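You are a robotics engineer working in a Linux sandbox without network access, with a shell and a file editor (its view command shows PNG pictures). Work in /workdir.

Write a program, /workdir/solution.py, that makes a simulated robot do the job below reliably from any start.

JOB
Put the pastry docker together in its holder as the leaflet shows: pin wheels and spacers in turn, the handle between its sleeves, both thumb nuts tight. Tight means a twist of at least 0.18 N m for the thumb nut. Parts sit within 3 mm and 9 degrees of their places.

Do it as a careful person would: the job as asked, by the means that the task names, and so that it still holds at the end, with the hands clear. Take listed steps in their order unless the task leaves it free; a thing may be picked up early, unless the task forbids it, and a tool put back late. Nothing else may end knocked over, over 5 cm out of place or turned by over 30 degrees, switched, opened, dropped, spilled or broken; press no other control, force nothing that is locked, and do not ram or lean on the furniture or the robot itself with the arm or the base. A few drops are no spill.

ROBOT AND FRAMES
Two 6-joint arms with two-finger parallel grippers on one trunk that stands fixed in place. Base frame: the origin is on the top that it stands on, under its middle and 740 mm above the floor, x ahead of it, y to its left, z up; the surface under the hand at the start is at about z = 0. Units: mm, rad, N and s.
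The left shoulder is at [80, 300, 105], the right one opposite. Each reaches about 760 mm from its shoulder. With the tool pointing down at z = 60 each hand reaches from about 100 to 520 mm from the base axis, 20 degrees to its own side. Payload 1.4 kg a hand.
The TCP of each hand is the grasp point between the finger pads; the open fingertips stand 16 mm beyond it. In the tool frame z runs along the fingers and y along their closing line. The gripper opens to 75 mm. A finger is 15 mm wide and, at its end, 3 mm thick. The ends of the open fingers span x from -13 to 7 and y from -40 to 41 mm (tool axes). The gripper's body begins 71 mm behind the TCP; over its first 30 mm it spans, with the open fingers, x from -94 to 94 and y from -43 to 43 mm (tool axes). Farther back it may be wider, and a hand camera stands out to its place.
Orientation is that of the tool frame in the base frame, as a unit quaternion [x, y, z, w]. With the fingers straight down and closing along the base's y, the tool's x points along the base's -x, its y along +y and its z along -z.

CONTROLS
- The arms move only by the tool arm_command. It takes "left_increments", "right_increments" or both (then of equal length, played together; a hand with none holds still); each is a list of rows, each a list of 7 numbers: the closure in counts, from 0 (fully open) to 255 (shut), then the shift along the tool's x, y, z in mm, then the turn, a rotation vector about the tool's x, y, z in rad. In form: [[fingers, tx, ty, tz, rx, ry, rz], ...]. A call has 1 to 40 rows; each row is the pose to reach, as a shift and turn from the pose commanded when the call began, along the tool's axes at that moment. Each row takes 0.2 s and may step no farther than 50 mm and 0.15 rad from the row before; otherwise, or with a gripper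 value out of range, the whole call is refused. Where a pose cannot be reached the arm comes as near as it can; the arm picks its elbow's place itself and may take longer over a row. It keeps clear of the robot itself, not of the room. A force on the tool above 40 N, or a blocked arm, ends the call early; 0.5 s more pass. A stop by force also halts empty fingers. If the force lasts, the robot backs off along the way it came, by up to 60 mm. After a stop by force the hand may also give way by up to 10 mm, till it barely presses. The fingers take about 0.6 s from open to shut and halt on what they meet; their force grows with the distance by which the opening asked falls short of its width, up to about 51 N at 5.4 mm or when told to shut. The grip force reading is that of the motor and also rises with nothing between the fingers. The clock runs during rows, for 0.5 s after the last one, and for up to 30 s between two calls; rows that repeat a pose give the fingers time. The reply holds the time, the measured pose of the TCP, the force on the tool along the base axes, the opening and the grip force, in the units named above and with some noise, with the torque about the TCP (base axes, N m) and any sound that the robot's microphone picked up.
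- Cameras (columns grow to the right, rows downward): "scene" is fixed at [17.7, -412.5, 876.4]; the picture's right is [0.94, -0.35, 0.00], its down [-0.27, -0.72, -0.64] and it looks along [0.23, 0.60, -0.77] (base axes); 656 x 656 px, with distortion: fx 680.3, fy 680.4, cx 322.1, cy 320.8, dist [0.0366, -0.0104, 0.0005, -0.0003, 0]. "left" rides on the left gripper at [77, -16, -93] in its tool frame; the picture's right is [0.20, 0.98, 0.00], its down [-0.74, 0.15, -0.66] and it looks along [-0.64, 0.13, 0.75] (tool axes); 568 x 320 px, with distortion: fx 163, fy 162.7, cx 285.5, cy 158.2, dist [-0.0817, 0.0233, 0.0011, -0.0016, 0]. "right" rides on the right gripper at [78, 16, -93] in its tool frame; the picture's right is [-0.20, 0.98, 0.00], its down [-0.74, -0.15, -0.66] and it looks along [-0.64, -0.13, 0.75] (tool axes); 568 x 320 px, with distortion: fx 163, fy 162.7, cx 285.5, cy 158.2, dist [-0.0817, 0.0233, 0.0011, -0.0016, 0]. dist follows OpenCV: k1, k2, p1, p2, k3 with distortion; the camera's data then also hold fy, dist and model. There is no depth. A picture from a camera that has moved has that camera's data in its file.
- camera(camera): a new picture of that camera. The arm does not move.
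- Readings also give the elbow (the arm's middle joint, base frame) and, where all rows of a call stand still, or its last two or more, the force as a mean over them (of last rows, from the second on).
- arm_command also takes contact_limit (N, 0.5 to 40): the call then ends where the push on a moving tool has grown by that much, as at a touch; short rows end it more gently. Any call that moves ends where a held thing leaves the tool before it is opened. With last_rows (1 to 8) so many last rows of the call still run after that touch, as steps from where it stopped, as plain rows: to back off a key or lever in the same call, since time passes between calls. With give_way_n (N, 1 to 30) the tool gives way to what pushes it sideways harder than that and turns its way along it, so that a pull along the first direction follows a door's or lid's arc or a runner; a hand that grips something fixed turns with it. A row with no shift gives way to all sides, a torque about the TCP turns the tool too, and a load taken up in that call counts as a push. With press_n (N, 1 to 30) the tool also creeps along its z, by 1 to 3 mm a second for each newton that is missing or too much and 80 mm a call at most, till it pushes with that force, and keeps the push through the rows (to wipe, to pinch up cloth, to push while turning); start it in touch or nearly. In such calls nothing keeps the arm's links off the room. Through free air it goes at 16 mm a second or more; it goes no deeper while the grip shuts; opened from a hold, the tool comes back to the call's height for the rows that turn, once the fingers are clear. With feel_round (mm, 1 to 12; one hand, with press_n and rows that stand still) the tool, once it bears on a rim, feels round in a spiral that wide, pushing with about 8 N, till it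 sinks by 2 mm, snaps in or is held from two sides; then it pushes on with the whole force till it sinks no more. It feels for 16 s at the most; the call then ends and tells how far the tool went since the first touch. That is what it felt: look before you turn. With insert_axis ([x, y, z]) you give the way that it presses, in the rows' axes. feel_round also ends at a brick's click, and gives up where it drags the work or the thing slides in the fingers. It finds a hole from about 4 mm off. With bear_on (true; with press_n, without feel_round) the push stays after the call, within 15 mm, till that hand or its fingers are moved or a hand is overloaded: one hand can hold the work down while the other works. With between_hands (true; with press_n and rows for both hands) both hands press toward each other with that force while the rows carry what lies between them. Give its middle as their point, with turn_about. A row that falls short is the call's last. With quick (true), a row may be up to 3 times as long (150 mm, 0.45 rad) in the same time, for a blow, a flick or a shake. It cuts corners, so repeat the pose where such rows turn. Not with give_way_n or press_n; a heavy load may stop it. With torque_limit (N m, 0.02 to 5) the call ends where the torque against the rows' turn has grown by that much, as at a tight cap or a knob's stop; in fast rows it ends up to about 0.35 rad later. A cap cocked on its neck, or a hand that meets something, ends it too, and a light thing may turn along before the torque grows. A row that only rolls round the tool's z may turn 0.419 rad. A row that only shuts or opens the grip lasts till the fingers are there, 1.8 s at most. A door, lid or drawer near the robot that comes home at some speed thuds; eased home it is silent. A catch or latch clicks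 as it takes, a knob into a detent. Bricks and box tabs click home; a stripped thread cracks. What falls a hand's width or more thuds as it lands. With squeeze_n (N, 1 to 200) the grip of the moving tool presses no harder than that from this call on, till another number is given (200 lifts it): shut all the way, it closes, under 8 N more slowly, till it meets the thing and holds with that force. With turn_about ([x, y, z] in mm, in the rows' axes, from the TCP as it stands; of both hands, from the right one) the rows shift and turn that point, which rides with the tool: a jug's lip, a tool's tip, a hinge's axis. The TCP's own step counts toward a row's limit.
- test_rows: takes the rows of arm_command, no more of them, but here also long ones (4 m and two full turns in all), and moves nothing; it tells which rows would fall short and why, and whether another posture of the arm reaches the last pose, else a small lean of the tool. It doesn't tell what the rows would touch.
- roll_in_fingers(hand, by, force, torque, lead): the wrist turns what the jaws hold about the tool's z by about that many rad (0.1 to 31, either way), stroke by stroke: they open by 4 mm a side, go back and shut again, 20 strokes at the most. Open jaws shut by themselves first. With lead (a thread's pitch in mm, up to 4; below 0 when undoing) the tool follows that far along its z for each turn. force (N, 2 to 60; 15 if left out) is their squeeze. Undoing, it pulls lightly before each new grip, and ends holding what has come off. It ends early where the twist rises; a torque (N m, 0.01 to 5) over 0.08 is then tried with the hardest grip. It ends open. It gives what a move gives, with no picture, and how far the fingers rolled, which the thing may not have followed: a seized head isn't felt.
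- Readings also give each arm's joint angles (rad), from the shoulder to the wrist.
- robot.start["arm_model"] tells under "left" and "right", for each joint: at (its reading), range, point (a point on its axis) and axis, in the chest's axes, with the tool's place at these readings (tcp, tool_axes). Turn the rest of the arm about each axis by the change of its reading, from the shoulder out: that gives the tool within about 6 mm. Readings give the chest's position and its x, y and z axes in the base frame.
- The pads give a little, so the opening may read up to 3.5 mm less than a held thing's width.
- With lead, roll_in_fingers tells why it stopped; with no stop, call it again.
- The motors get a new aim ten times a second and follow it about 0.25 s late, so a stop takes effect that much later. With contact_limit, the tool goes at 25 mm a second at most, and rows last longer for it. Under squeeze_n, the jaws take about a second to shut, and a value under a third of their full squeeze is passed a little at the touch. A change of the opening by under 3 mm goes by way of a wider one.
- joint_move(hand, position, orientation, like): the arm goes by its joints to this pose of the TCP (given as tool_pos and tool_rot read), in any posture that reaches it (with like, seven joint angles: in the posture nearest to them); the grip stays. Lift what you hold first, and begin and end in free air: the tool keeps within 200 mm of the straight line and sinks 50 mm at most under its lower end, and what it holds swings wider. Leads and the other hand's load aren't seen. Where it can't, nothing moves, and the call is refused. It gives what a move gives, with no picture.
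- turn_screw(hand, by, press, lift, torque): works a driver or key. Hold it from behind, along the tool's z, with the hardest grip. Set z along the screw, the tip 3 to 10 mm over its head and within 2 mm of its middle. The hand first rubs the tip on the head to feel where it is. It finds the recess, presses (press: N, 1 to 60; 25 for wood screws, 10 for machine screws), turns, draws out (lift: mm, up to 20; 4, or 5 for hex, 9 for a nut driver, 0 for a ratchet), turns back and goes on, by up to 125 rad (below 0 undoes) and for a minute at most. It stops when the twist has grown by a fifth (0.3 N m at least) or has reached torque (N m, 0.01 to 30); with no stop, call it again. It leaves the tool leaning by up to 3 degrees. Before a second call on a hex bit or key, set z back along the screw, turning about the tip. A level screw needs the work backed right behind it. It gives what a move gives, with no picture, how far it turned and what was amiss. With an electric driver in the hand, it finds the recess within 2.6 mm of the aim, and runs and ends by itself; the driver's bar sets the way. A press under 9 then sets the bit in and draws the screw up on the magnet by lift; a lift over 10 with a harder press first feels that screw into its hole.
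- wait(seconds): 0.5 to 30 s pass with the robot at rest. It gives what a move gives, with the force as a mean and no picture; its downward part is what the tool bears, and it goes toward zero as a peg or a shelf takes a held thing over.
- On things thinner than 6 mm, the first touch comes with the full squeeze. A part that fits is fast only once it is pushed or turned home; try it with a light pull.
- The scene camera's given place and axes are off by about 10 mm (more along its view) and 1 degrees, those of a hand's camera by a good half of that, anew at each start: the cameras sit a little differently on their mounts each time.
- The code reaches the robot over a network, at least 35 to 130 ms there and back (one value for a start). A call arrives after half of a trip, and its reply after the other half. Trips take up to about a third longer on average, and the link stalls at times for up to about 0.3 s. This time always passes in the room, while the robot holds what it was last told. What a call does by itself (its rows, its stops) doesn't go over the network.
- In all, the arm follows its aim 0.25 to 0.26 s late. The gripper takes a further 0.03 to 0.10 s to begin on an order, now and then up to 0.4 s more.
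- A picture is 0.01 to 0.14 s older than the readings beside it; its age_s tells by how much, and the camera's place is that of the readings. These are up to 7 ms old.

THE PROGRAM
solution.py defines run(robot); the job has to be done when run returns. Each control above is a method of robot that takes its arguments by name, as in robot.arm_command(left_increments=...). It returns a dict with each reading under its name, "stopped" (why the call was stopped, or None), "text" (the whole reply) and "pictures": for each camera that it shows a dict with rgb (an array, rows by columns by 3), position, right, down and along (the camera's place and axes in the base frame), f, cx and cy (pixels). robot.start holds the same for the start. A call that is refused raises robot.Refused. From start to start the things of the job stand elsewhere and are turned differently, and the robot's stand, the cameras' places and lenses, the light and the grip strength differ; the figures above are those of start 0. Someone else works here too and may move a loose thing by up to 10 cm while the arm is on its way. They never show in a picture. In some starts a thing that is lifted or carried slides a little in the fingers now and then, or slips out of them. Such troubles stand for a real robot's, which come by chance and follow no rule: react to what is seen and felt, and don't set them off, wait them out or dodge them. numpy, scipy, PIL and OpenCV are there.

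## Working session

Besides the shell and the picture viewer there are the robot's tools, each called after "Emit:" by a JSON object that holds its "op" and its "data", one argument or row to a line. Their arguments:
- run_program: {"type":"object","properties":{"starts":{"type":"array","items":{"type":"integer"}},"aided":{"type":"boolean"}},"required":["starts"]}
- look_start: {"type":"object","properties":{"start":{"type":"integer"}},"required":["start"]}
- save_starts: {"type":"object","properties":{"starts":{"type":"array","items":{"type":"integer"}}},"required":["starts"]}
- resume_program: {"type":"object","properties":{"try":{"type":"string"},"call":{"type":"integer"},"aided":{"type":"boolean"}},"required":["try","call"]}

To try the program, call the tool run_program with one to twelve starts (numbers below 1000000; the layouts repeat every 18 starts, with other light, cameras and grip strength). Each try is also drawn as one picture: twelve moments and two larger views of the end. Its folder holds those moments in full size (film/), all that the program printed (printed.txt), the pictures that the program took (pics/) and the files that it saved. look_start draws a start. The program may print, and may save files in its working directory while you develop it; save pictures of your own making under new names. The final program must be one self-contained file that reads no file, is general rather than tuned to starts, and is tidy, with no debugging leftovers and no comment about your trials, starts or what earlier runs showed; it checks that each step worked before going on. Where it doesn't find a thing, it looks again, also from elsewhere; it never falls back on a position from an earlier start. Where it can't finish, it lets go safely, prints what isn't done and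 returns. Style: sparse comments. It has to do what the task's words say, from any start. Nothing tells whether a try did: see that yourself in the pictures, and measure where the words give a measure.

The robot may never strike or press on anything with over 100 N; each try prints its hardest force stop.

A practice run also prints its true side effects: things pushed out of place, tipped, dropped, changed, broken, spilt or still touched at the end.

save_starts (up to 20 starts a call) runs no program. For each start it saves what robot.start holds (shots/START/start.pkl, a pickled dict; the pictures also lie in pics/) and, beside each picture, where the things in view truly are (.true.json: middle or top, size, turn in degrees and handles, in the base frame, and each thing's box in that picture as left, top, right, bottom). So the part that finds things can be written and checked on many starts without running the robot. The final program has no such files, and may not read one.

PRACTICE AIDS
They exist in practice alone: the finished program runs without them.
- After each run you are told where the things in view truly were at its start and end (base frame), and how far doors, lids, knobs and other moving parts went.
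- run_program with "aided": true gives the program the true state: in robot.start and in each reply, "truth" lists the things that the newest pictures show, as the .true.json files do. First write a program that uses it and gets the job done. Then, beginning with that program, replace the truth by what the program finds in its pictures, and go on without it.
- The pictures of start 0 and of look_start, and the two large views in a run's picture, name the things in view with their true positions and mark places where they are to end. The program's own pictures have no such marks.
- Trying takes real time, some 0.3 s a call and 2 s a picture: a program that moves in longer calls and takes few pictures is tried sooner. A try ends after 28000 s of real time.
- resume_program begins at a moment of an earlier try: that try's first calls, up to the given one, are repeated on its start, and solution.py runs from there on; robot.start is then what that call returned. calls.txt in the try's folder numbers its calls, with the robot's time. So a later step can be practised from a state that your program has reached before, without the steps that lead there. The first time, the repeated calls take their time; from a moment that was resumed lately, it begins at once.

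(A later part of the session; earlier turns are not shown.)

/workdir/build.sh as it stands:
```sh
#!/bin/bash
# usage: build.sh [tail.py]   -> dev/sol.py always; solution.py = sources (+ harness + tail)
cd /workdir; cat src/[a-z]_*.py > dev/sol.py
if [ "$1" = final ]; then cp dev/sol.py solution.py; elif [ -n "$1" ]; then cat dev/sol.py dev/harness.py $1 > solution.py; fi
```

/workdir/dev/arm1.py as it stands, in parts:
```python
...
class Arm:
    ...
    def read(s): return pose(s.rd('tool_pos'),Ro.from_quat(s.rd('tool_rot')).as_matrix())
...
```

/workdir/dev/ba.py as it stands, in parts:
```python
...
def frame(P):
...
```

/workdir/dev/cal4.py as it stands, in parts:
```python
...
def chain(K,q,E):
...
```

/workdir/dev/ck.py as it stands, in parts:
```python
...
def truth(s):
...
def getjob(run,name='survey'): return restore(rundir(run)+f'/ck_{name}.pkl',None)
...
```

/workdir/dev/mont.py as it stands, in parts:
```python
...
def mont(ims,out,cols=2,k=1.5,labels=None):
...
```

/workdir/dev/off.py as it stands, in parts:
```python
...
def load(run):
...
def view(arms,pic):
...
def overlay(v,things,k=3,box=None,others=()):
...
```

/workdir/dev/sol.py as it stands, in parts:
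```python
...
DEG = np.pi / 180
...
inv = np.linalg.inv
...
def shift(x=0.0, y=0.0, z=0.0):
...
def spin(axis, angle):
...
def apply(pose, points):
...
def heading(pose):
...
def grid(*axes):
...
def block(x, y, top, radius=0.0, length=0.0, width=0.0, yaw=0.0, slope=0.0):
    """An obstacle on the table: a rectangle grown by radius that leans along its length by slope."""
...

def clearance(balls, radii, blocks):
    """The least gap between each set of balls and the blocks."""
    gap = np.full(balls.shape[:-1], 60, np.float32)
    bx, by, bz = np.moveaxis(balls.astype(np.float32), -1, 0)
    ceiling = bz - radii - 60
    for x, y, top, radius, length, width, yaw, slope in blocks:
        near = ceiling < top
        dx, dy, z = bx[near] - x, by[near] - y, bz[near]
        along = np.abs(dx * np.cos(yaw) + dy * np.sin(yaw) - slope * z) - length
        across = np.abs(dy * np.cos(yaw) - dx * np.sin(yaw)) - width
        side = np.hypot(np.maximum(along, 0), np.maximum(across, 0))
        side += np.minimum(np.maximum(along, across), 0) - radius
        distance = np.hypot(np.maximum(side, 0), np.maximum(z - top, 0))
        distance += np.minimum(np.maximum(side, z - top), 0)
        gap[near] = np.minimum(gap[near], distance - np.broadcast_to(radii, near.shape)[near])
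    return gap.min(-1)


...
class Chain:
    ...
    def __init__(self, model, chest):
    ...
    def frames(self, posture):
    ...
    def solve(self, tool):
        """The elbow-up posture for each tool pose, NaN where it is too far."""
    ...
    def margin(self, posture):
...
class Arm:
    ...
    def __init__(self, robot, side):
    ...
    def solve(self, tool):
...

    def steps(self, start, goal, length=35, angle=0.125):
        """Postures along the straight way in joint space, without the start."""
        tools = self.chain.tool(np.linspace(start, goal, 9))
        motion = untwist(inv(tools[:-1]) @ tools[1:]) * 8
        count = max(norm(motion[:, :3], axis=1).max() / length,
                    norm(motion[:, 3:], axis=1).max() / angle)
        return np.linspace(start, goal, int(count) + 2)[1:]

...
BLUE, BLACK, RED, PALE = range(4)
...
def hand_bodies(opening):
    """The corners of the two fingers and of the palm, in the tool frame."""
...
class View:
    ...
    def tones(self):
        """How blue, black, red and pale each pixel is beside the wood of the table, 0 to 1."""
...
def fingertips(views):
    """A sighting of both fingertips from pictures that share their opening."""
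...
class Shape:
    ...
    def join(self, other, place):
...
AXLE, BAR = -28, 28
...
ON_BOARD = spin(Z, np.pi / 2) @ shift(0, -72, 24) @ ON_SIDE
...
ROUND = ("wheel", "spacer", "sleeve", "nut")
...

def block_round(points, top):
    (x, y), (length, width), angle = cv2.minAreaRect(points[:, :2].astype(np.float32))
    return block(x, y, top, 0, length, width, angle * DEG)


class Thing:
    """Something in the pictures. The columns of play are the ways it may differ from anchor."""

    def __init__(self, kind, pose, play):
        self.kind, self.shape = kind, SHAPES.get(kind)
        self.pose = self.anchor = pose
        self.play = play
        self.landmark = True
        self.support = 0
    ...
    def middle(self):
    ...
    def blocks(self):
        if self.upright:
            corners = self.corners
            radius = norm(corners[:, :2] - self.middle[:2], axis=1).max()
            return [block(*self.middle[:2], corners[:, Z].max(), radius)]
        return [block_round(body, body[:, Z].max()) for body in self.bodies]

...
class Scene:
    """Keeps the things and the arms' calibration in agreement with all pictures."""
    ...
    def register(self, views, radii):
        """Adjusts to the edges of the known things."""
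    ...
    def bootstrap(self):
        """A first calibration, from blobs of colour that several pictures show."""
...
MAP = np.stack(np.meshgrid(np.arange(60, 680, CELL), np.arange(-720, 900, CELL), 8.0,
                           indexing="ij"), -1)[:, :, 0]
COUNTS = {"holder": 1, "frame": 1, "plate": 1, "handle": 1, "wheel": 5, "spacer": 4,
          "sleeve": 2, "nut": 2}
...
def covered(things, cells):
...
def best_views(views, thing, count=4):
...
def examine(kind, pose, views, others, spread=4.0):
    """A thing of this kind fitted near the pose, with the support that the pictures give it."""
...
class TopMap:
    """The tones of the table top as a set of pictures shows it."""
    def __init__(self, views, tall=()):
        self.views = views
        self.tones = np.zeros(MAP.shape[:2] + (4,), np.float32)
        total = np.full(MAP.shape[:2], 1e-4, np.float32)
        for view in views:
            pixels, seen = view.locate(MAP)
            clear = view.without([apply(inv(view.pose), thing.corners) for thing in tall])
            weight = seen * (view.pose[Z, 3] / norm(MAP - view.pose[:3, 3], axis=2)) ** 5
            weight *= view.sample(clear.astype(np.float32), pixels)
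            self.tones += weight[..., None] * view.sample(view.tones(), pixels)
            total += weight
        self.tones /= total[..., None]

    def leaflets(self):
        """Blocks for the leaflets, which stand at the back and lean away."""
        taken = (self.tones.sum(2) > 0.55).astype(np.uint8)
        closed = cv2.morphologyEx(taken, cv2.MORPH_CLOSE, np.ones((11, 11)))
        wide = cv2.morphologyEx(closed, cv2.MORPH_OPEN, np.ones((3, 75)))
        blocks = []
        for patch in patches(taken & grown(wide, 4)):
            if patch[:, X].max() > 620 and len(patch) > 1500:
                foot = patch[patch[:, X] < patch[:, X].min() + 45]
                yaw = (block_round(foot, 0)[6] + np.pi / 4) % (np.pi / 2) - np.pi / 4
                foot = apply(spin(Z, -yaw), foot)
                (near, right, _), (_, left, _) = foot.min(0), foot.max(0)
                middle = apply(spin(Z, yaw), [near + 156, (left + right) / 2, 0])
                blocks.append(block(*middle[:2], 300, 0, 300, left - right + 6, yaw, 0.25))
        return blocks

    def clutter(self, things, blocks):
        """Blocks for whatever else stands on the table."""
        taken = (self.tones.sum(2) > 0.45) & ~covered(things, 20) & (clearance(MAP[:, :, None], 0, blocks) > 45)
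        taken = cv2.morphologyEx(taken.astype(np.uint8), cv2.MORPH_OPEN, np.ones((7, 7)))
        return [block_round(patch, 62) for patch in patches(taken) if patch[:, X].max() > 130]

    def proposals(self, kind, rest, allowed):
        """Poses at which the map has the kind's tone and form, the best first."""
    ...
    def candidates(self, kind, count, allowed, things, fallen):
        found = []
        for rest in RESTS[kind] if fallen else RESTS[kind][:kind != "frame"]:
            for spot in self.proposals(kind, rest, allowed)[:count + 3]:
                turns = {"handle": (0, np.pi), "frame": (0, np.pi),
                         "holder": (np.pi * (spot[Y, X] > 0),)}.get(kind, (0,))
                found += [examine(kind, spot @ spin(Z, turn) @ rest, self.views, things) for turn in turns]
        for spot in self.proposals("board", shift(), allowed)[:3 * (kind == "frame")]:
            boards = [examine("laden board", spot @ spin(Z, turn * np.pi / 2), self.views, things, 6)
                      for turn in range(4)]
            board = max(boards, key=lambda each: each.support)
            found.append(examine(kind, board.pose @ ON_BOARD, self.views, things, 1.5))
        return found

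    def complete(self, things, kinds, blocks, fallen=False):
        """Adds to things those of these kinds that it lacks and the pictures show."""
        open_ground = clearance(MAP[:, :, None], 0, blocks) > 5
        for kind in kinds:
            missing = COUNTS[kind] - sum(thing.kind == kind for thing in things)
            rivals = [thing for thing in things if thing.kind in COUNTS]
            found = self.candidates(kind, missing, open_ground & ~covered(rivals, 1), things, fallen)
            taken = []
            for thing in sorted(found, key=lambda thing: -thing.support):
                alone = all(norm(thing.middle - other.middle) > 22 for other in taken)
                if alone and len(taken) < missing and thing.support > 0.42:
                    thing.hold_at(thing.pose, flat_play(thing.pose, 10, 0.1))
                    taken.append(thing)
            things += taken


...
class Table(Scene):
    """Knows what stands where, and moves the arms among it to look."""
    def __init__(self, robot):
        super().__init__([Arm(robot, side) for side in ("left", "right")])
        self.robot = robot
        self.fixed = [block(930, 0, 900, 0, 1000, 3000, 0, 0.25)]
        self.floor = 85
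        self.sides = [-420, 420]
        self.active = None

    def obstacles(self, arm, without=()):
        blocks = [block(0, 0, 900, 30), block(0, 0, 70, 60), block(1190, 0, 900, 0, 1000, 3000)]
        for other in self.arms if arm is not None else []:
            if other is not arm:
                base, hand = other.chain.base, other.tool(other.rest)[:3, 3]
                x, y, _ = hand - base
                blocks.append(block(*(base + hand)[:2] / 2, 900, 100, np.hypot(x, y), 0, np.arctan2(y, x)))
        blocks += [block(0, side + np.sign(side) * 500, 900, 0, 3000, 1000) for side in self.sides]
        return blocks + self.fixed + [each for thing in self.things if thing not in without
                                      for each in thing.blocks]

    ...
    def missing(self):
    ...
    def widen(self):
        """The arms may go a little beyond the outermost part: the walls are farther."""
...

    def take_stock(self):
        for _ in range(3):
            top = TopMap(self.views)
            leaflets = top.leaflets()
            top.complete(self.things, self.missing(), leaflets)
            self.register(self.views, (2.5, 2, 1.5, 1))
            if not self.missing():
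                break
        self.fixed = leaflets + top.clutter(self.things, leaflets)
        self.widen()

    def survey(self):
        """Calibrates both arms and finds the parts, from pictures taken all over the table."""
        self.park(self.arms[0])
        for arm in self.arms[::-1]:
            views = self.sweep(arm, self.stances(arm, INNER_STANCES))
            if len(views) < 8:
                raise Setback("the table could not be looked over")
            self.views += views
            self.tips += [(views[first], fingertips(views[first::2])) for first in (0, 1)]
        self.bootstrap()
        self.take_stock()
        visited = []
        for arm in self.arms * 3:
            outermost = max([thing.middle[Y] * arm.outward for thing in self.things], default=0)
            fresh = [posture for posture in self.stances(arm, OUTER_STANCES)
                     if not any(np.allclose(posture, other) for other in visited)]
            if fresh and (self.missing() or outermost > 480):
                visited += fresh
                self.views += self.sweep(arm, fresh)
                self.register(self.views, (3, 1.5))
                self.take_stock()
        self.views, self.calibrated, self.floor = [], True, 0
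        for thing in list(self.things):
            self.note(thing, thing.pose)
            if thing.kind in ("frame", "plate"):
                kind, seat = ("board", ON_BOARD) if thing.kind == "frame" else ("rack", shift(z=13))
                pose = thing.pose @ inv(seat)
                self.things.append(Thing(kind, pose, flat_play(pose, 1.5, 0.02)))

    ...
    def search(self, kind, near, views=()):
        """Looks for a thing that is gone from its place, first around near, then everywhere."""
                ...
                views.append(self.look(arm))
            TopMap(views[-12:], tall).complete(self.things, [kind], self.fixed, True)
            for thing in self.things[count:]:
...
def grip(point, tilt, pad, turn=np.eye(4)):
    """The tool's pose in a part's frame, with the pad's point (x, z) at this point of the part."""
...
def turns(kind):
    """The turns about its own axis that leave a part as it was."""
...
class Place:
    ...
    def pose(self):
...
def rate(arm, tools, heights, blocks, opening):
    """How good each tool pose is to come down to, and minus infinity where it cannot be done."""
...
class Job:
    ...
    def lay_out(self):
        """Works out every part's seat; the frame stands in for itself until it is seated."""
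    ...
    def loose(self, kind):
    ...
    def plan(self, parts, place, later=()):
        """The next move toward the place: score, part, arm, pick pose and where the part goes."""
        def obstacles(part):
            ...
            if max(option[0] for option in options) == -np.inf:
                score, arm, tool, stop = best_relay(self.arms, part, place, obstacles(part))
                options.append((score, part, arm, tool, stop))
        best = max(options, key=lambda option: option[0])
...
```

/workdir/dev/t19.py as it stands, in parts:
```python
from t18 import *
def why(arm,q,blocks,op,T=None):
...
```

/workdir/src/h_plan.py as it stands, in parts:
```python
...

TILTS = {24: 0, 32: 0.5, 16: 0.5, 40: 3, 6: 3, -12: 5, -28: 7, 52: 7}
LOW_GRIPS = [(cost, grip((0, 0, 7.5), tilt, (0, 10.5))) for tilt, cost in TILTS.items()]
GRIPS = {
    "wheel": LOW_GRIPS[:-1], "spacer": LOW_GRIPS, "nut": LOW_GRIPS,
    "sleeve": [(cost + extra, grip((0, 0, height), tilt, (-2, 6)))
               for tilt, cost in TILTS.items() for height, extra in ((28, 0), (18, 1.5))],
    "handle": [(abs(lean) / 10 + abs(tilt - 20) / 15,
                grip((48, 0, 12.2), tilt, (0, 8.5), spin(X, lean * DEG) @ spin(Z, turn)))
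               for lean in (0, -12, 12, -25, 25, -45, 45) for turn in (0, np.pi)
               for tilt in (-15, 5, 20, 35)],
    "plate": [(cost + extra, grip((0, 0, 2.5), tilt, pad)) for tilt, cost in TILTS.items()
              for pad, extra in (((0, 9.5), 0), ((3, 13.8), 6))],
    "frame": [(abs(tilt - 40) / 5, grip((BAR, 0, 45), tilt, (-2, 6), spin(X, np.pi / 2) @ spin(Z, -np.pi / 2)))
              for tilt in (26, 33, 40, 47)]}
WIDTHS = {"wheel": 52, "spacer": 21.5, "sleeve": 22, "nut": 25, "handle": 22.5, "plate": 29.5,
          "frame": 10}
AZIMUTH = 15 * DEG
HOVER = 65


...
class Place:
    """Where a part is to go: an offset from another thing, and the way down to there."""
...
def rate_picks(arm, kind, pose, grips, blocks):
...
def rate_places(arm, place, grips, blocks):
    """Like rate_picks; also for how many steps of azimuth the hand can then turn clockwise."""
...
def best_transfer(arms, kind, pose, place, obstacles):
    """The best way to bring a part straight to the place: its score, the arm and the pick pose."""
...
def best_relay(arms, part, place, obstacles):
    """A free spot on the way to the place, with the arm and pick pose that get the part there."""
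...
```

```bash
cd /workdir; cat > dev/t21.py <<'E'
from ck import *
def rebuild(run,n=None):
    r,arms,pics,_=load(run); T=Table.__new__(Table); Scene.__init__(T,list(arms.values())); T.fixed=[]; T.floor=0; T.sides=[-420,420]; T.active=None
    V=[view(arms,p) for p in pics]; 
    for h in('right','left'):
        W=[v for v in V if v.arm.side==h][:13]; T.views+=W; T.tips+=[(W[f],fingertips(W[f::2])) for f in(0,1)]
    T.extra=[v for v in V if v not in T.views]; T.bootstrap(); return T
if __name__=='__main__':
  ims=[]
  for run in sys.argv[1:]:
    T=rebuild(run); tr=truth(int(run.split('.')[1])); c=[c for k,c in tr if k=='frame'][0]; print(run,c)
    for ps in range(2):
      top=TopMap(T.views); lf=top.leaflets(); og=clearance(MAP[:,:,None],0,lf)>5
      al=og&~covered(T.things,1)
      for j,spot in enumerate(top.proposals('board',shift(),al)[:3]):
        bs=[examine('laden board',spot@spin(Z,t*np.pi/2),T.views,T.things,6) for t in range(4)]
        b=max(bs,key=lambda e:e.support); f=examine('frame',b.pose@ON_BOARD,T.views,T.things,1.5)
        print(spot[:2,3],np.degrees(heading(spot)),[round(float(b.support),2) for b in bs],b.pose[:2,3],round(np.degrees(heading(b.pose))),round(f.support,2))
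      top.complete(T.things,[k for k in T.missing() if k!='frame'],lf); T.register(T.views,(2.5,2,1.5,1))
    print(T.missing())
    th=Thing('laden board',shift(*c[:2]),None)
    ims+=[overlay(v,[],3,(c,70)) for v in best_views(T.views,th,3)]
    m=np.dstack([top.tones[...,PALE],top.tones[...,BLACK],top.tones[...,RED]])[::-1,::-1]*255; ims.append(cv2.resize(m[40:250,300:510].astype(np.uint8),None,fx=2,fy=2))
  mont(ims,'/workdir/v/a.png',4,1)
E
cd dev; python3 t21.py 24.8 24.9
```

```text
24.8 [ 421. -321.   24.]
[ 422.5 -317.5] 80.0 [0.42, 0.19, 0.46, 0.23] [ 424.5 -319.1] -104 0.34
[310.  -27.5] 90.0 [0.17, 0.17, 0.18, 0.17] [306.  -20.8] -88 0.18
[ 527.5 -712.5] 150.0 [0.18, 0.19, 0.21, 0.16] [ 531.1 -714.7] -30 0.16
[ 425. -320.] 80.0 [0.63, 0.22, 0.54, 0.22] [ 425.2 -320. ] 76 0.57
[ 525.  -712.5] 130.0 [0.17, 0.17, 0.2, 0.18] [ 527.4 -711.3] -53 0.25
[ 547.5 -685. ] 100.0 [0.27, 0.24, 0.26, 0.27] [ 552.5 -683.9] 92 0.23
['frame']
24.9 [ 387. -327.   24.]
[ 402.5 -315. ] 90.0 [0.52, 0.21, 0.48, 0.18] [ 403.3 -320.5] 87 0.49
[292.5 -17.5] 50.0 [0.13, 0.16, 0.14, 0.14] [299.1 -24.5] 129 0.14
[ 532.5 -712.5] 59.99999999999999 [0.24, 0.23, 0.19, 0.25] [ 541.3 -715.5] -31 0.21
[ 402.5 -315. ] 90.0 [0.67, 0.21, 0.5, 0.27] [ 402.6 -320. ] 87 0.61
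[ 532.5 -715. ] 59.99999999999999 [0.19, 0.22, 0.24, 0.22] [ 538.8 -711.3] -124 0.18
[420.   37.5] 29.999999999999996 [0.12, 0.11, 0.14, 0.12] [425.9  29.5] -155 0.11
['frame', 'nut']
```

View /workdir/v/a.png

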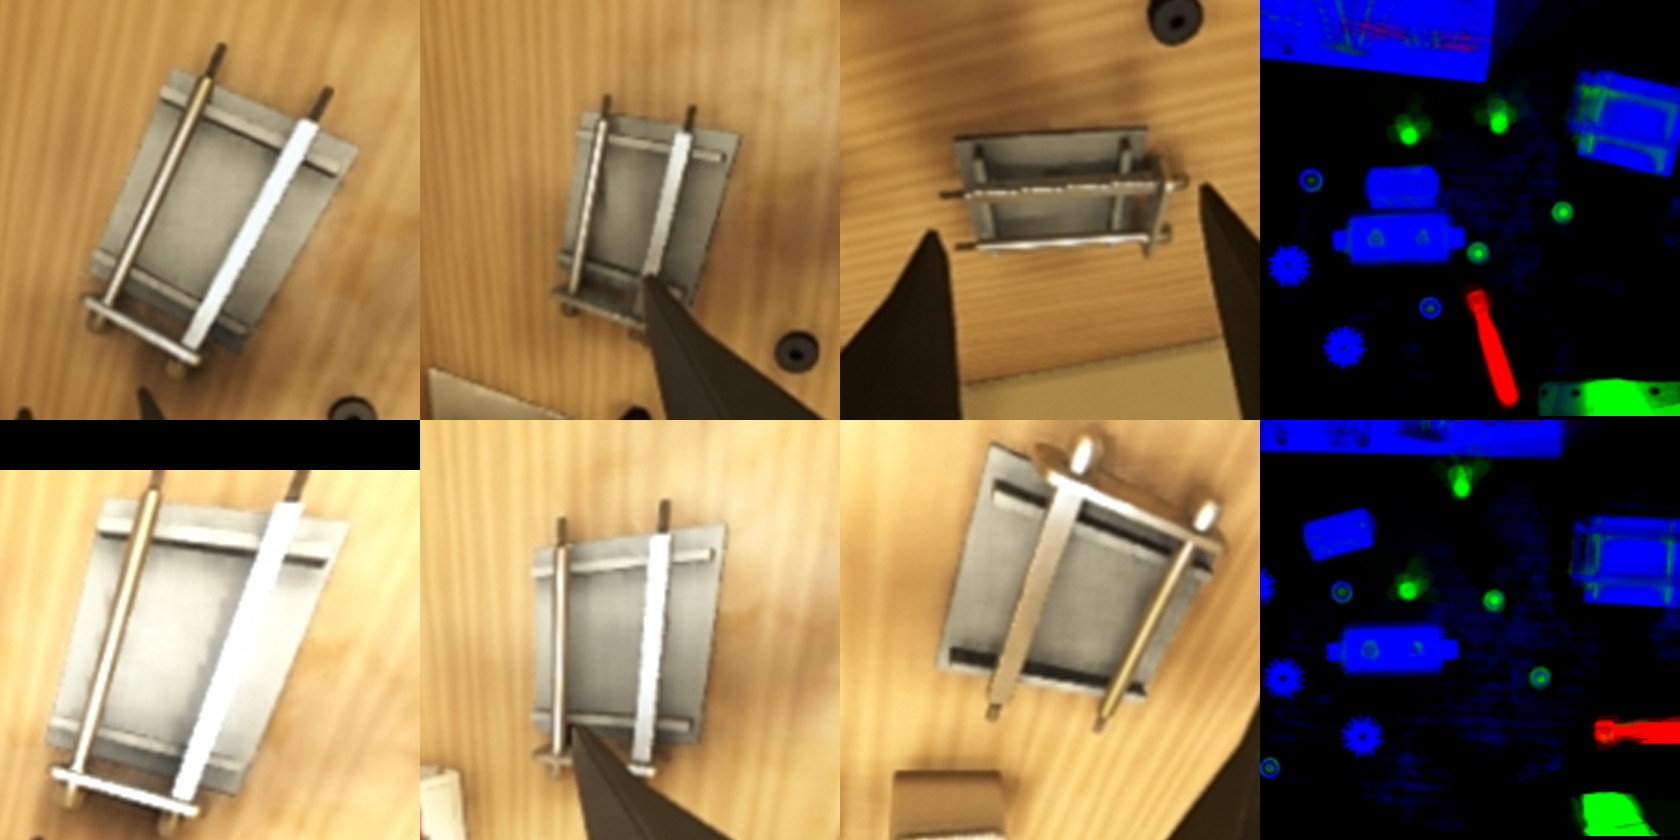

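```bash
cd /workdir; cat > dev/t22.py <<'E'
from t21 import *
T=rebuild('24.9'); T.take_stock(); top=TopMap(T.views)
P=np.array([255,-205,7.])
print([ (p[:2,3],round(examine('nut',p,T.views,T.things).support,2)) for p in top.proposals('nut',shift(),np.ones(MAP.shape[:2],bool))[:14]])
th=examine('nut',shift(255,-205,0),T.views,T.things); print(th.middle,th.support)
mont([overlay(v,[th],8,(th.middle,20)) for v in best_views(T.views,th,4)]+[overlay(v,[],8,(th.middle,20)) for v in best_views(T.views,th,4)],'/workdir/v/a.png',4,1)
E
cd dev; python3 t22.py
```

```text
[(array([ 500. , -102.5]), np.float64(0.54)), (array([367.5, -37.5]), np.float64(0.44)), (array([ 110. , -512.5]), np.float64(0.36)), (array([ 352.5, -145. ]), np.float64(0.91)), (array([ 250., -470.]), np.float64(0.09)), (array([ 100. , -267.5]), np.float64(0.22)), (array([ 60., 865.]), 0), (array([ 275., -470.]), np.float64(0.15)), (array([ 257.5, -202.5]), np.float64(0.81)), (array([ 87.5, 287.5]), np.float64(0.17)), (array([352.5, 362.5]), np.float64(0.37)), (array([  60. , -327.5]), np.float64(0.07)), (array([ 100., -305.]), np.float64(0.11)), (array([ 80., 755.]), 0)]
[ 256.4 -202.2    7. ] 0.8016222139033387
```

```bash
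cd /workdir; cat > dev/t23.py <<'E'
from ck import *
from t19 import why
J=getjob('24.1'); T=J.table
for a in T.arms: a.errors*=0; a.local=np.eye(4)
for x,y in((250,313),(275,375),(285,170),(280,60),(280,-25),(277,-125)):
  H=shift(x,y,22)@spin(Z,-np.pi/2); J.frame.pose=H
  for idx in(13,14,15):
    place=J.places[idx]; later=[Thing(p.kind,H@p.offset if p.base is J.frame else H,None) for p in J.places[:idx]]
    blocks=[b for t in later for b in t.blocks]
    for arm in T.arms:
      o=[]
      for tilt in(16,24,32,40,48):
        g=grip((0,0,7.5 if place.kind=='nut' else 2.5),tilt,(0,10.5)); tools=place.pose@turns(place.kind)@g
        sc=rate(arm,tools,place.heights,blocks,39 if place.kind=='nut' else 43)
        ok=np.isfinite(sc); q=arm.solve(shift(z=np.reshape(place.heights,(-1,1)))@tools); inr=(arm.chain.margin(q)>.04).all(0)
        o.append('%d: %d/%d'%(tilt,ok.sum(),inr.sum()))
      print(x,y,place.kind,idx,arm.side,' | '.join(o))
E
cd dev; python3 t23.py
```

```text
250 313 plate 13 left 16: 0/0 | 24: 0/0 | 32: 0/0 | 40: 0/0 | 48: 0/0
250 313 plate 13 right 16: 0/0 | 24: 0/0 | 32: 0/0 | 40: 0/0 | 48: 0/0
250 313 nut 14 left 16: 0/6 | 24: 1/7 | 32: 1/7 | 40: 1/7 | 48: 1/7
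250 313 nut 14 right 16: 0/0 | 24: 0/0 | 32: 0/0 | 40: 0/0 | 48: 0/0
250 313 nut 15 left 16: 0/6 | 24: 0/7 | 32: 1/8 | 40: 0/7 | 48: 0/7
250 313 nut 15 right 16: 0/0 | 24: 0/0 | 32: 0/0 | 40: 0/0 | 48: 0/0
275 375 plate 13 left 16: 0/0 | 24: 0/0 | 32: 0/0 | 40: 0/0 | 48: 0/0
275 375 plate 13 right 16: 0/0 | 24: 0/0 | 32: 0/0 | 40: 0/0 | 48: 0/0
275 375 nut 14 left 16: 2/8 | 24: 2/8 | 32: 3/9 | 40: 3/9 | 48: 2/8
275 375 nut 14 right 16: 0/0 | 24: 0/0 | 32: 0/0 | 40: 0/0 | 48: 0/0
275 375 nut 15 left 16: 1/7 | 24: 1/8 | 32: 1/8 | 40: 1/8 | 48: 1/8
275 375 nut 15 right 16: 0/0 | 24: 0/0 | 32: 0/0 | 40: 0/0 | 48: 0/0
285 170 plate 13 left 16: 1/1 | 24: 1/1 | 32: 1/1 | 40: 1/1 | 48: 1/1
285 170 plate 13 right 16: 0/0 | 24: 0/0 | 32: 0/0 | 40: 1/1 | 48: 1/1
285 170 nut 14 left 16: 2/8 | 24: 2/8 | 32: 3/9 | 40: 3/9 | 48: 2/8
285 170 nut 14 right 16: 0/0 | 24: 0/0 | 32: 0/0 | 40: 3/4 | 48: 4/6
285 170 nut 15 left 16: 3/8 | 24: 3/9 | 32: 3/9 | 40: 3/9 | 48: 3/9
285 170 nut 15 right 16: 0/0 | 24: 0/0 | 32: 3/5 | 40: 4/7 | 48: 5/8
280 60 plate 13 left 16: 1/1 | 24: 1/1 | 32: 1/1 | 40: 1/1 | 48: 1/1
280 60 plate 13 right 16: 0/0 | 24: 1/1 | 32: 1/1 | 40: 1/1 | 48: 1/1
280 60 nut 14 left 16: 3/7 | 24: 4/9 | 32: 4/9 | 40: 4/9 | 48: 4/9
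280 60 nut 14 right 16: 0/0 | 24: 3/5 | 32: 4/7 | 40: 5/9 | 48: 5/9
280 60 nut 15 left 16: 3/7 | 24: 4/8 | 32: 4/9 | 40: 5/10 | 48: 5/10
280 60 nut 15 right 16: 2/3 | 24: 4/7 | 32: 5/9 | 40: 5/9 | 48: 5/9
280 -25 plate 13 left 16: 1/1 | 24: 1/1 | 32: 1/1 | 40: 1/1 | 48: 1/1
280 -25 plate 13 right 16: 1/1 | 24: 1/1 | 32: 1/1 | 40: 1/1 | 48: 1/1
280 -25 nut 14 left 16: 3/6 | 24: 4/8 | 32: 5/9 | 40: 5/10 | 48: 5/10
280 -25 nut 14 right 16: 3/6 | 24: 4/8 | 32: 5/9 | 40: 5/10 | 48: 5/10
280 -25 nut 15 left 16: 0/0 | 24: 4/7 | 32: 4/8 | 40: 5/9 | 48: 5/9
280 -25 nut 15 right 16: 3/7 | 24: 4/9 | 32: 4/9 | 40: 4/9 | 48: 4/9
277 -125 plate 13 left 16: 0/0 | 24: 0/0 | 32: 1/1 | 40: 1/1 | 48: 1/1
277 -125 plate 13 right 16: 1/1 | 24: 1/1 | 32: 1/1 | 40: 1/1 | 48: 1/1
277 -125 nut 14 left 16: 0/0 | 24: 3/5 | 32: 4/7 | 40: 5/9 | 48: 5/9
277 -125 nut 14 right 16: 3/8 | 24: 4/9 | 32: 4/9 | 40: 4/9 | 48: 4/9
277 -125 nut 15 left 16: 0/0 | 24: 0/0 | 32: 3/4 | 40: 4/7 | 48: 5/8
277 -125 nut 15 right 16: 3/8 | 24: 3/9 | 32: 3/9 | 40: 3/9 | 48: 3/9
```

```bash
cd /workdir; python3 - <<'E'
def sub(p,a,b,n=1):
    s=open(p).read(); assert a in s,(p,a); open(p,'w').write(s.replace(a,b) if n==0 else s.replace(a,b,n))
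def between(p,a,b,new):
    s=open(p).read(); i=s.index(a); j=s.index(b,i) if b else len(s); open(p,'w').write(s[:i]+new+s[j:])
open('dev/ed.py','w').write('''def sub(p,a,b,n=1):
    import glob; p=glob.glob('/workdir/src/'+p+'_*.py')[0]
    s=open(p).read(); assert a in s,(p,a); open(p,'w').write(s.replace(a,b) if n==0 else s.replace(a,b,n))
def between(p,a,b,new):
    import glob; p=glob.glob('/workdir/src/'+p+'_*.py')[0]
    s=open(p).read(); i=s.index(a); j=s.index(b,i) if b else len(s); open(p,'w').write(s[:i]+new+s[j:])
''')
E
cd dev; python3 - <<'E'
from ed import *
# block_round moves to geometry
between('e','def block_round','class Thing','')
sub('a','def clearance(','''def block_round(points, radius=0.0):
    (x, y), (length, width), angle = cv2.minAreaRect(points[:, :2].astype(np.float32))
    return block(x, y, points[:, Z].max() + radius, radius, length, width, angle * DEG)


def clearance(''')
sub('e','block_round(body, body[:, Z].max())','block_round(body)')
sub('f','block_round(foot, 0)[6]','block_round(foot)[6]')
sub('f','block_round(patch, 62)','block_round(patch + [0, 0, 54])')
sub('b','    def steps(self','''    def blocks(self, posture):
        """The arm as an obstacle to the other."""
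        joints = np.array([frame[:3, 3] for frame in self.chain.frames(posture)])
        tool = self.tool(posture)
        return ([block_round(joints[[0, 2]], 55), block_round(joints[2:], 55),
                 block_round(apply(tool, self.drawn_mount[None, :3, 3]), 27)]
                + [block_round(apply(tool, body)) for body in hand_bodies(30)])

    def steps(self''')
between('g','        for other in self.arms if arm is not None','        blocks += [block(0, side','''        for other in self.arms if arm is not None else []:
            blocks += other.blocks(other.rest) if other is not arm else []
''')
sub('g','''block(1190, 0, 900, 0, 1000, 3000)]
''','''block(1190, 0, 900, 0, 1000, 3000)]
''')
between('g','    def take_stock','    def survey','''    def take_stock(self, kinds):
        top = TopMap(self.views)
        leaflets = top.leaflets()
        top.complete(self.things, kinds, leaflets + self.footings)
        self.register(self.views, (2.5, 2, 1.5, 1))
        self.fixed = leaflets + top.clutter(self.things, leaflets + self.footings)
        self.widen()

''')
sub('g','''        self.take_stock()
        visited''','''        self.take_stock([kind for kind in COUNTS if kind not in ("frame", "plate")])
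        self.things = []
        self.take_stock(COUNTS)
        visited''')
sub('g','''                self.take_stock()
''','''                self.take_stock(self.missing())
''')
sub('g','''        self.floor = 85
''','''        self.footings = [block(*arm.chain.base[:2], 20, 0, 72, 200) for arm in self.arms]
        self.floor = 85
''')
sub('g','return blocks + self.fixed + [each for thing in self.things if thing not in without\n                                      for each in thing.blocks]','''things = [each for thing in self.things if thing not in without for each in thing.blocks]
        return blocks + self.footings + self.fixed + things''')
sub('g','self.things, [kind], self.fixed, True)','self.things, [kind], self.fixed + self.footings, True)')
sub('f','''        self.tones /= total[..., None]
''','''        self.tones /= total[..., None]
        self.well_seen = total > 0.015
''')
sub('f','open_ground = clearance(MAP[:, :, None], 0, blocks) > 5','open_ground = self.well_seen & (clearance(MAP[:, :, None], 0, blocks) > 5)')
sub('f','allowed)[:count + 3]','allowed)[:count + (8 if kind in ROUND else 3)]')
# grips
between('h','TILTS = ','WIDTHS = ','''TILTS = {24: 0, 32: 0.5, 16: 0.5, 40: 3, 6: 3, -12: 5, -28: 7, 52: 7}
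SIDEWAYS = spin(X, np.pi / 2) @ spin(Z, -np.pi / 2)
GRIPS = {
    "wheel": [(cost, grip((0, 0, 7.5), tilt, (0, 10.5))) for tilt, cost in TILTS.items()],
    "spacer": [(cost, grip((0, 0, 7), tilt, (1, 11.5))) for tilt, cost in TILTS.items()],
    "nut": [(cost, grip((0, 0, 9), tilt, (2, 11.5))) for tilt, cost in TILTS.items()],
    "sleeve": [(cost + extra, grip((0, 0, height), tilt, (-2, 6)))
               for tilt, cost in TILTS.items() for height, extra in ((28, 0), (18, 1.5))],
    "handle": [(abs(lean) / 10 + abs(tilt - 20) / 15,
                grip((48, 0, 12.2), tilt, (0, 8.5), spin(X, lean * DEG) @ spin(Z, turn)))
               for lean in (0, -12, 12, -25, 25, -45, 45) for turn in (0, np.pi)
               for tilt in (-15, 5, 20, 35)],
    "plate": [(cost + extra, grip((0, 0, 2.5), tilt, pad)) for tilt, cost in TILTS.items()
              for pad, extra in (((0, 9.5), 0), ((3, 13.8), 6))],
    "frame": [(abs(tilt - 40) / 5 + pad[1] / 3, grip((BAR, 0, 45), tilt, pad, SIDEWAYS))
              for tilt in (12, 26, 33, 40, 47) for pad in ((-2, 6), (1, 10))]
             + [(0, grip((AXLE, 0, 114), tilt, (-2, 6), spin(Z, turn * DEG)))
                for tilt in (12, 28) for turn in range(-90, 91, 30)]}
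''')
s=open('/workdir/src/h_plan.py').read()
open('/workdir/src/h_plan.py','w').write(s+'''

def best_handover(arms, part, place, obstacles):
    """Like best_relay, with a pose in the air at which the other arm can take the part."""
    grips = np.array([tool for _, tool in GRIPS[part.kind]])
    best = -np.inf, None, None, None
    for giver, taker in (arms, arms[::-1]):
        blocks, others = obstacles(giver), obstacles(taker)
        picks, tools = rate_picks(giver, part.kind, part.pose, grips, blocks)
        usable = np.flatnonzero(np.isfinite(picks[:, 0]))
        for z, x, y, yaw in grid((55, 85), (260, 320), (40, -30), np.arange(-5, 6) / 2).T:
            pose = shift(x, y * taker.outward, z) @ spin(Z, yaw - np.pi / 2)
            if not len(usable) or clearance(Thing(part.kind, pose, None).corners, 0, blocks) < 15:
                continue
            there = rate(giver, pose @ grips[usable], [20, 0], blocks, 30) + picks[usable, 0]
            for score, way in zip(there, usable):
                if score + 38 > best[0]:
                    crowded = others + giver.blocks(giver.solve(pose @ grips[way]))
                    score += best_transfer([taker], part.kind, pose, place, lambda _: crowded)[0]
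                    if score > best[0] + 1:
                        best = score, giver, tools[way, 0], Place(part.kind, None, pose, 0)
    return best
''')
sub('i','''                score, arm, tool, stop = best_relay(self.arms, part, place, obstacles(part))
''','''                detour = best_handover if part.kind == "frame" else best_relay
                score, arm, tool, stop = detour(self.arms, part, place, obstacles(part))
''')
E
cat > t18.py <<'E'
from ck import *
def desc(arm,tool):
    q=arm.solve(tool); return '%s t%.0f q%s'%(arm.side[0],np.degrees(np.arccos(-tool[2,2])),np.degrees(q).round().astype(int))
def fixjob(run):
    J=getjob(run); T=J.table
    if not hasattr(T,'footings'): T.footings=[block(*arm.chain.base[:2], 20, 0, 72, 200) for arm in T.arms]
    J.lay_out(); return J
if __name__=='__main__':
  V='-v' in sys.argv
  for run in [a for a in sys.argv[1:] if a!='-v']:
    J=fixjob(run); T=J.table; print(run,'holder',J.places[0].pose[:2,3])
    t=time.time()
    for part in [thing for kind in WIDTHS for thing in J.loose(kind) if kind != "frame"]:
        last = max(i for i, place in enumerate(J.places) if place.kind == part.kind)
        later = [Thing(place.kind, place.pose, None) for place in J.places[:last]]
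        try:
            _, arm, tool, stop = J.plan([part], J.places[last], later)
            if stop.base is None: print('  room:',part.kind,part.middle,'->',stop.pose[:2,3],desc(arm,tool)); part.pose=stop.pose
        except Setback as e: print('  room FAIL',part.kind,part.middle,e)
    print('  make_room %.0fs'%(time.time()-t))
    for place in J.places:
        rests=[a.rest for a in T.arms]
        for k in range(3):
            t=time.time()
            try: part,arm,tool,stop=J.plan(J.loose(place.kind),place)
            except (Setback,ValueError) as e: print('  FAIL',place.kind,e); break
            T.active=arm; hold=inv(part.pose)@tool
            sc,tools,strokes=rate_places(arm,stop,hold[None] if part.kind not in ROUND else (spin(Z,np.arctan2(hold[X,Y],hold[Y,Y]))@hold)[None],T.obstacles(arm,[part]))
            b=sc[0].argmax()
            if V or stop is not place or place.kind in('frame','plate','nut','handle') or sc[0,b]<12: print('  %-6s %s %s | %s %.0f st%d %s %.1fs'%(place.kind,part.middle[:2].round(),desc(arm,tool),desc(arm,tools[0,b]),sc[0,b],strokes[0,b],'' if stop is place else 'RELAY %s %.0f'%(stop.pose[:3,3],np.degrees(heading(stop.pose))),time.time()-t))
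            part.pose=stop.pose
            if stop is not place and part.kind=='frame': arm.rest=arm.solve(tools[0,b])
            if stop is place:
                part.landmark=False; break
        for a,r in zip(T.arms,rests): a.rest=r
E
../build.sh; (python3 t18.py 24.17 24.11 > /tmp/o1 2>&1 &); python3 t18.py 24.1 24.5; cat /tmp/o1
```

```text
24.1 holder [249.4 312.9]
  room: sleeve [272.8 155.5  24. ] -> [305. 180.] l t24 q[-34 -12  48 -55   4   4]
  room: nut [306.6 289.7   7. ] -> [350. 270.] l t24 q[ -1 -13  52 -58   1  -5]
  room FAIL handle [129.5  40.7  12.2] no way was found to take the handle
  room FAIL plate [344.4 389.4  15.5] no way was found to take the plate
  make_room 40s
  frame  [337. -19.] r t26 q[ 46  19  13 -45  26  58] | r t64 q[ 86   2  49 -63 -60  99] 13 st0 RELAY [260. -30.  55.] -90 3.1s
  frame  [260. -30.] l t28 q[-59   6  -1 -25  16  26] | l t28 q[ 23 -27  33 -18 -20 -51] 15 st0  0.1s
  FAIL handle no way was found to take the handle
  FAIL plate no way was found to take the plate
  nut    [393. 197.] l t32 q[-15   4  39 -70  -3  -8] | l t32 q[ -1 -27  25 -11  30  56] 21 st6  0.7s
  nut    [350. 270.] l t32 q[-10  -8  50 -67  16  22] | l t32 q[-15 -32  28 -15  24  39] 19 st5  0.3s
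24.5 holder [273.2 375.4]
  room: nut [252.3 284.8   7. ] -> [215. 270.] l t16 q[ -8 -15  50 -42  16  71]
  room: handle [177.1 194.2  12.2] -> [173.3 176.7] r t20 q[ 75  51 -36 -33  10  29]
  room FAIL plate [391.7 382.2  15.5] no way was found to take the plate
  make_room 16s
  frame  [410.  82.] r t33 q[ 45  41 -18 -46  25  45] | r t57 q[ 84  14  30 -53 -56  99] 14 st0 RELAY [260.  40.  55.] -90 3.0s
  frame  [260.  40.] l t28 q[-53  -8  11 -32  11  20] | l t28 q[ 33 -16  25 -24 -24 -61] 16 st0  0.1s
  handle [215. 135.] l t13 q[-57  -1  39 -44  13   9] | l t13 q[-11 -24  40 -31  -2 -79] 13 st0  0.2s
  FAIL plate no way was found to take the plate
  nut    [215. 270.] l t40 q[-41 -41  68 -45  37  64] | l t40 q[  6 -21  23 -21  38  63] 26 st7  0.3s
  nut    [265. 177.] l t32 q[-45   4  36 -31  31 110] | l t32 q[ -2 -22  22 -18  29  58] 25 st7  0.2s
24.17 holder [284.  272.3]
  room: sleeve [332.1 241.7  24. ] -> [215. 180.] l t24 q[-12  -7  43 -58   3  14]
  room: nut [293.6 144.9   7. ] -> [350. 180.] l t24 q[-31  -5  45 -62  -5  -3]
  room FAIL plate [420.  270.6  15.5] no way was found to take the plate
  make_room 17s
  frame  [447. -54.] r t33 q[ 31  28   2 -52  26  55] | r t57 q[ 86  14  30 -54 -57 103] 13 st0 RELAY [260.  40.  55.] -90 5.8s
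  frame  [260.  40.] l t28 q[-50  -7  12 -29   7  23] | l t28 q[  8 -24  31 -28 -18 -31] 17 st0  0.1s
  handle [169. 132.] r t37 q[ 85  31   1 -56 -31 -29] | r t37 q[ 68  35 -20 -54   3  28] 18 st0  0.2s
  FAIL plate no way was found to take the plate
  nut    [414. 154.] l t32 q[-15  16  22 -58 -27 -44] | l t32 q[-10 -22  22 -18  24  54] 24 st6  0.5s
  nut    [350. 180.] l t40 q[ -7  17  23 -32 -42 -96] | l t40 q[-30 -25  26 -23  31  56] 24 st6  0.3s
24.11 holder [282.3 172.6]
  room: nut [340.2  86.7   7. ] -> [215.  45.] l t32 q[-41   5  37 -73   9  11]
  room: nut [275.7  49.7   7. ] -> [350.  45.] l t24 q[-50   6  34 -63  -1  -6]
  make_room 7s
  frame  [ 432. -130.] r t47 q[ 18  14  29 -71  35  46] | r t43 q[ 81  41 -13 -36 -45 102] 14 st0  0.1s
  handle [165. -87.] r t23 q[  63   11   28  -20  -19 -107] | r t23 q[ 64  27 -12 -37  -4  28] 15 st0  0.1s
  plate  [469. 210.] l t24 q[-10  32  -6 -32 -22 -79] | l t24 q[-25  -8  12 -15 -21 -66] 9 st0  0.1s
  nut    [215.  45.] l t40 q[-69  -9  53 -78  24  29] | l t40 q[-43 -17  20 -18  39  65] 17 st7  0.7s
  nut    [350.  45.] l t32 q[-36  18  20 -57 -25 -53] | l t32 q[-46 -10  14 -20  28  54] 18 st7  0.4s
```

```bash
cd /workdir; cat > dev/t23.py <<'E'
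from t18 import *
from t19 import why
for run in sys.argv[1:]:
  J=fixjob(run); T=J.table; arm=T.arms[0]
  place=J.places[13]; later=[Thing(p.kind,p.pose,None) for p in J.places[:13]]; blocks=[b for t in later for b in t.blocks]
  for tilt in(-40,-28,-12,6,24,40,52):
    tools=place.pose@turns('plate')@grip((0,0,2.5),tilt,(0,9.5))
    print(run,tilt,[ (np.degrees(arm.solve(shift(z=place.heights[0])@t)).round().tolist(),why(arm,arm.solve(t),blocks,43)) for t in tools])
E
cd dev; sed -i 's/^from t18 import \*/from t18 import */' t19.py; python3 t23.py 24.1 24.5 24.17
```

```text
24.1 -40 [([-35.0, -2.0, 19.0, 13.0, 35.0, -50.0], 'range [-35.  -1.  25.   6.  35. -50.]'), ([40.0, 4.0, 14.0, 16.0, -27.0, 41.0], 'range [ 40.   5.  20.   9. -27.  41.]')]
24.1 -28 [([-29.0, -7.0, 16.0, 10.0, 27.0, -60.0], 'range [-29.  -8.  24.   3.  27. -60.]'), ([35.0, -2.0, 12.0, 12.0, -20.0, 50.0], 'range [ 35.  -3.  20.   5. -20.  50.]')]
24.1 -12 [([-18.0, -13.0, 14.0, 8.0, 14.0, -73.0], 'range [-19. -14.  22.   0.  14. -73.]'), ([26.0, -9.0, 11.0, 9.0, -8.0, 62.0], 'range [ 26. -10.  19.   1.  -8.  62.]')]
24.1 6 [([-3.0, -15.0, 11.0, 8.0, -4.0, -89.0], 'range [ -3. -16.  20.   1.  -4. -89.]'), ([12.0, -14.0, 11.0, 7.0, 8.0, 76.0], 'range [ 12. -16.  19.  -0.   8.  76.]')]
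24.1 24 [([14.0, -12.0, 9.0, 14.0, -21.0, -107.0], 'range [  14.  -13.   18.    7.  -21. -107.]'), ([-5.0, -14.0, 11.0, 10.0, 26.0, 93.0], 'range [ -5. -16.  20.   3.  26.  93.]')]
24.1 40 [([26.0, -5.0, 9.0, 22.0, -32.0, -124.0], 'range [  26.   -6.   17.   15.  -32. -124.]'), ([-18.0, -10.0, 12.0, 17.0, 40.0, 112.0], 'range [-18. -11.  20.  10.  40. 112.]')]
24.1 52 [([33.0, 1.0, 10.0, 30.0, -38.0, -139.0], 'range [  33.    1.   17.   23.  -38. -138.]'), ([-27.0, -5.0, 13.0, 25.0, 48.0, 127.0], 'range [-27.  -5.  21.  18.  47. 127.]')]
24.5 -40 [([-20.0, -5.0, 20.0, -1.0, 38.0, -65.0], '7 [272.6 403.4 144.9  26.3   0.    0.    0.    0. ]'), ([44.0, 15.0, -1.0, 14.0, -26.0, 38.0], 'range [ 44.  16.   6.   7. -26.  38.]')]
24.5 -28 [([-14.0, -9.0, 16.0, -2.0, 28.0, -75.0], '6 [272.6 403.4 144.9  26.3   0.    0.    0.    0. ]'), ([41.0, 9.0, -1.0, 9.0, -19.0, 45.0], 'range [ 41.   9.   7.   2. -19.  45.]')]
24.5 -12 [([-3.0, -11.0, 11.0, -2.0, 13.0, -88.0], '6 [272.6 403.4 144.9  26.3   0.    0.    0.    0. ]'), ([34.0, 1.0, 1.0, 3.0, -9.0, 55.0], '10 [272.6 403.4 144.9  26.3   0.    0.    0.    0. ]')]
24.5 6 [([11.0, -9.0, 6.0, 2.0, -5.0, -102.0], '7 [272.6 403.4 144.9  26.3   0.    0.    0.    0. ]'), ([23.0, -6.0, 4.0, -2.0, 7.0, 66.0], '10 [272.6 403.4 144.9  26.3   0.    0.    0.    0. ]')]
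24.5 24 [([24.0, -2.0, 1.0, 10.0, -20.0, -117.0], 'range [  24.   -4.   10.    3.  -20. -117.]'), ([10.0, -11.0, 8.0, -3.0, 25.0, 79.0], '9 [272.6 403.4 144.9  26.3   0.    0.    0.    0. ]')]
24.5 40 [([34.0, 6.0, -3.0, 20.0, -31.0, -132.0], 'range [  34.    5.    6.   13.  -31. -132.]'), ([-3.0, -10.0, 11.0, -0.0, 41.0, 93.0], '8 [272.6 403.4 144.9  26.3   0.    0.    0.    0. ]')]
24.5 52 [([39.0, 12.0, -4.0, 29.0, -36.0, -143.0], 'range [  39.   12.    4.   21.  -36. -143.]'), ([-11.0, -7.0, 13.0, 5.0, 52.0, 107.0], 'range [-11.  -8.  21.  -2.  51. 107.]')]
24.17 -40 [([-37.0, 10.0, 6.0, 12.0, 29.0, -43.0], 'range [-37.  11.  12.   5.  29. -43.]'), ([28.0, 3.0, 13.0, 7.0, -36.0, 59.0], 'range [ 28.   4.  20.  -1. -36.  59.]')]
24.17 -28 [([-32.0, 4.0, 5.0, 8.0, 21.0, -51.0], 'range [-32.   4.  12.   1.  21. -51.]'), ([23.0, -2.0, 11.0, 4.0, -27.0, 68.0], '8 [284.5 300.3 145.   26.3   0.    0.    0.    0. ]')]
24.17 -12 [([-24.0, -2.0, 4.0, 4.0, 9.0, -62.0], 'range [-24.  -3.  12.  -3.   9. -62.]'), ([14.0, -6.0, 8.0, 2.0, -13.0, 80.0], '10 [284.5 300.3 145.   26.3   0.    0.    0.    0. ]')]
24.17 6 [([-12.0, -6.0, 4.0, 2.0, -8.0, -74.0], '7 [284.5 300.3 145.   26.3   0.    0.    0.    0. ]'), ([0.0, -7.0, 5.0, 4.0, 4.0, 93.0], '10 [284.5 300.3 145.   26.3   0.    0.    0.    0. ]')]
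24.17 24 [([2.0, -7.0, 5.0, 4.0, -26.0, -89.0], 'range [  2.  -9.  14.  -3. -26. -89.]'), ([-14.0, -4.0, 3.0, 9.0, 21.0, 108.0], 'range [-14.  -6.  11.   2.  21. 108.]')]
24.17 40 [([13.0, -4.0, 6.0, 10.0, -40.0, -104.0], 'range [  14.   -5.   14.    3.  -40. -104.]'), ([-24.0, 2.0, 1.0, 17.0, 34.0, 124.0], 'range [-24.   1.  10.  10.  34. 124.]')]
24.17 52 [([21.0, 1.0, 7.0, 17.0, -49.0, -118.0], 'range [  21.    1.   15.   10.  -49. -118.]'), ([-30.0, 8.0, 1.0, 25.0, 40.0, 137.0], 'range [-31.   7.   9.  18.  40. 137.]')]
```

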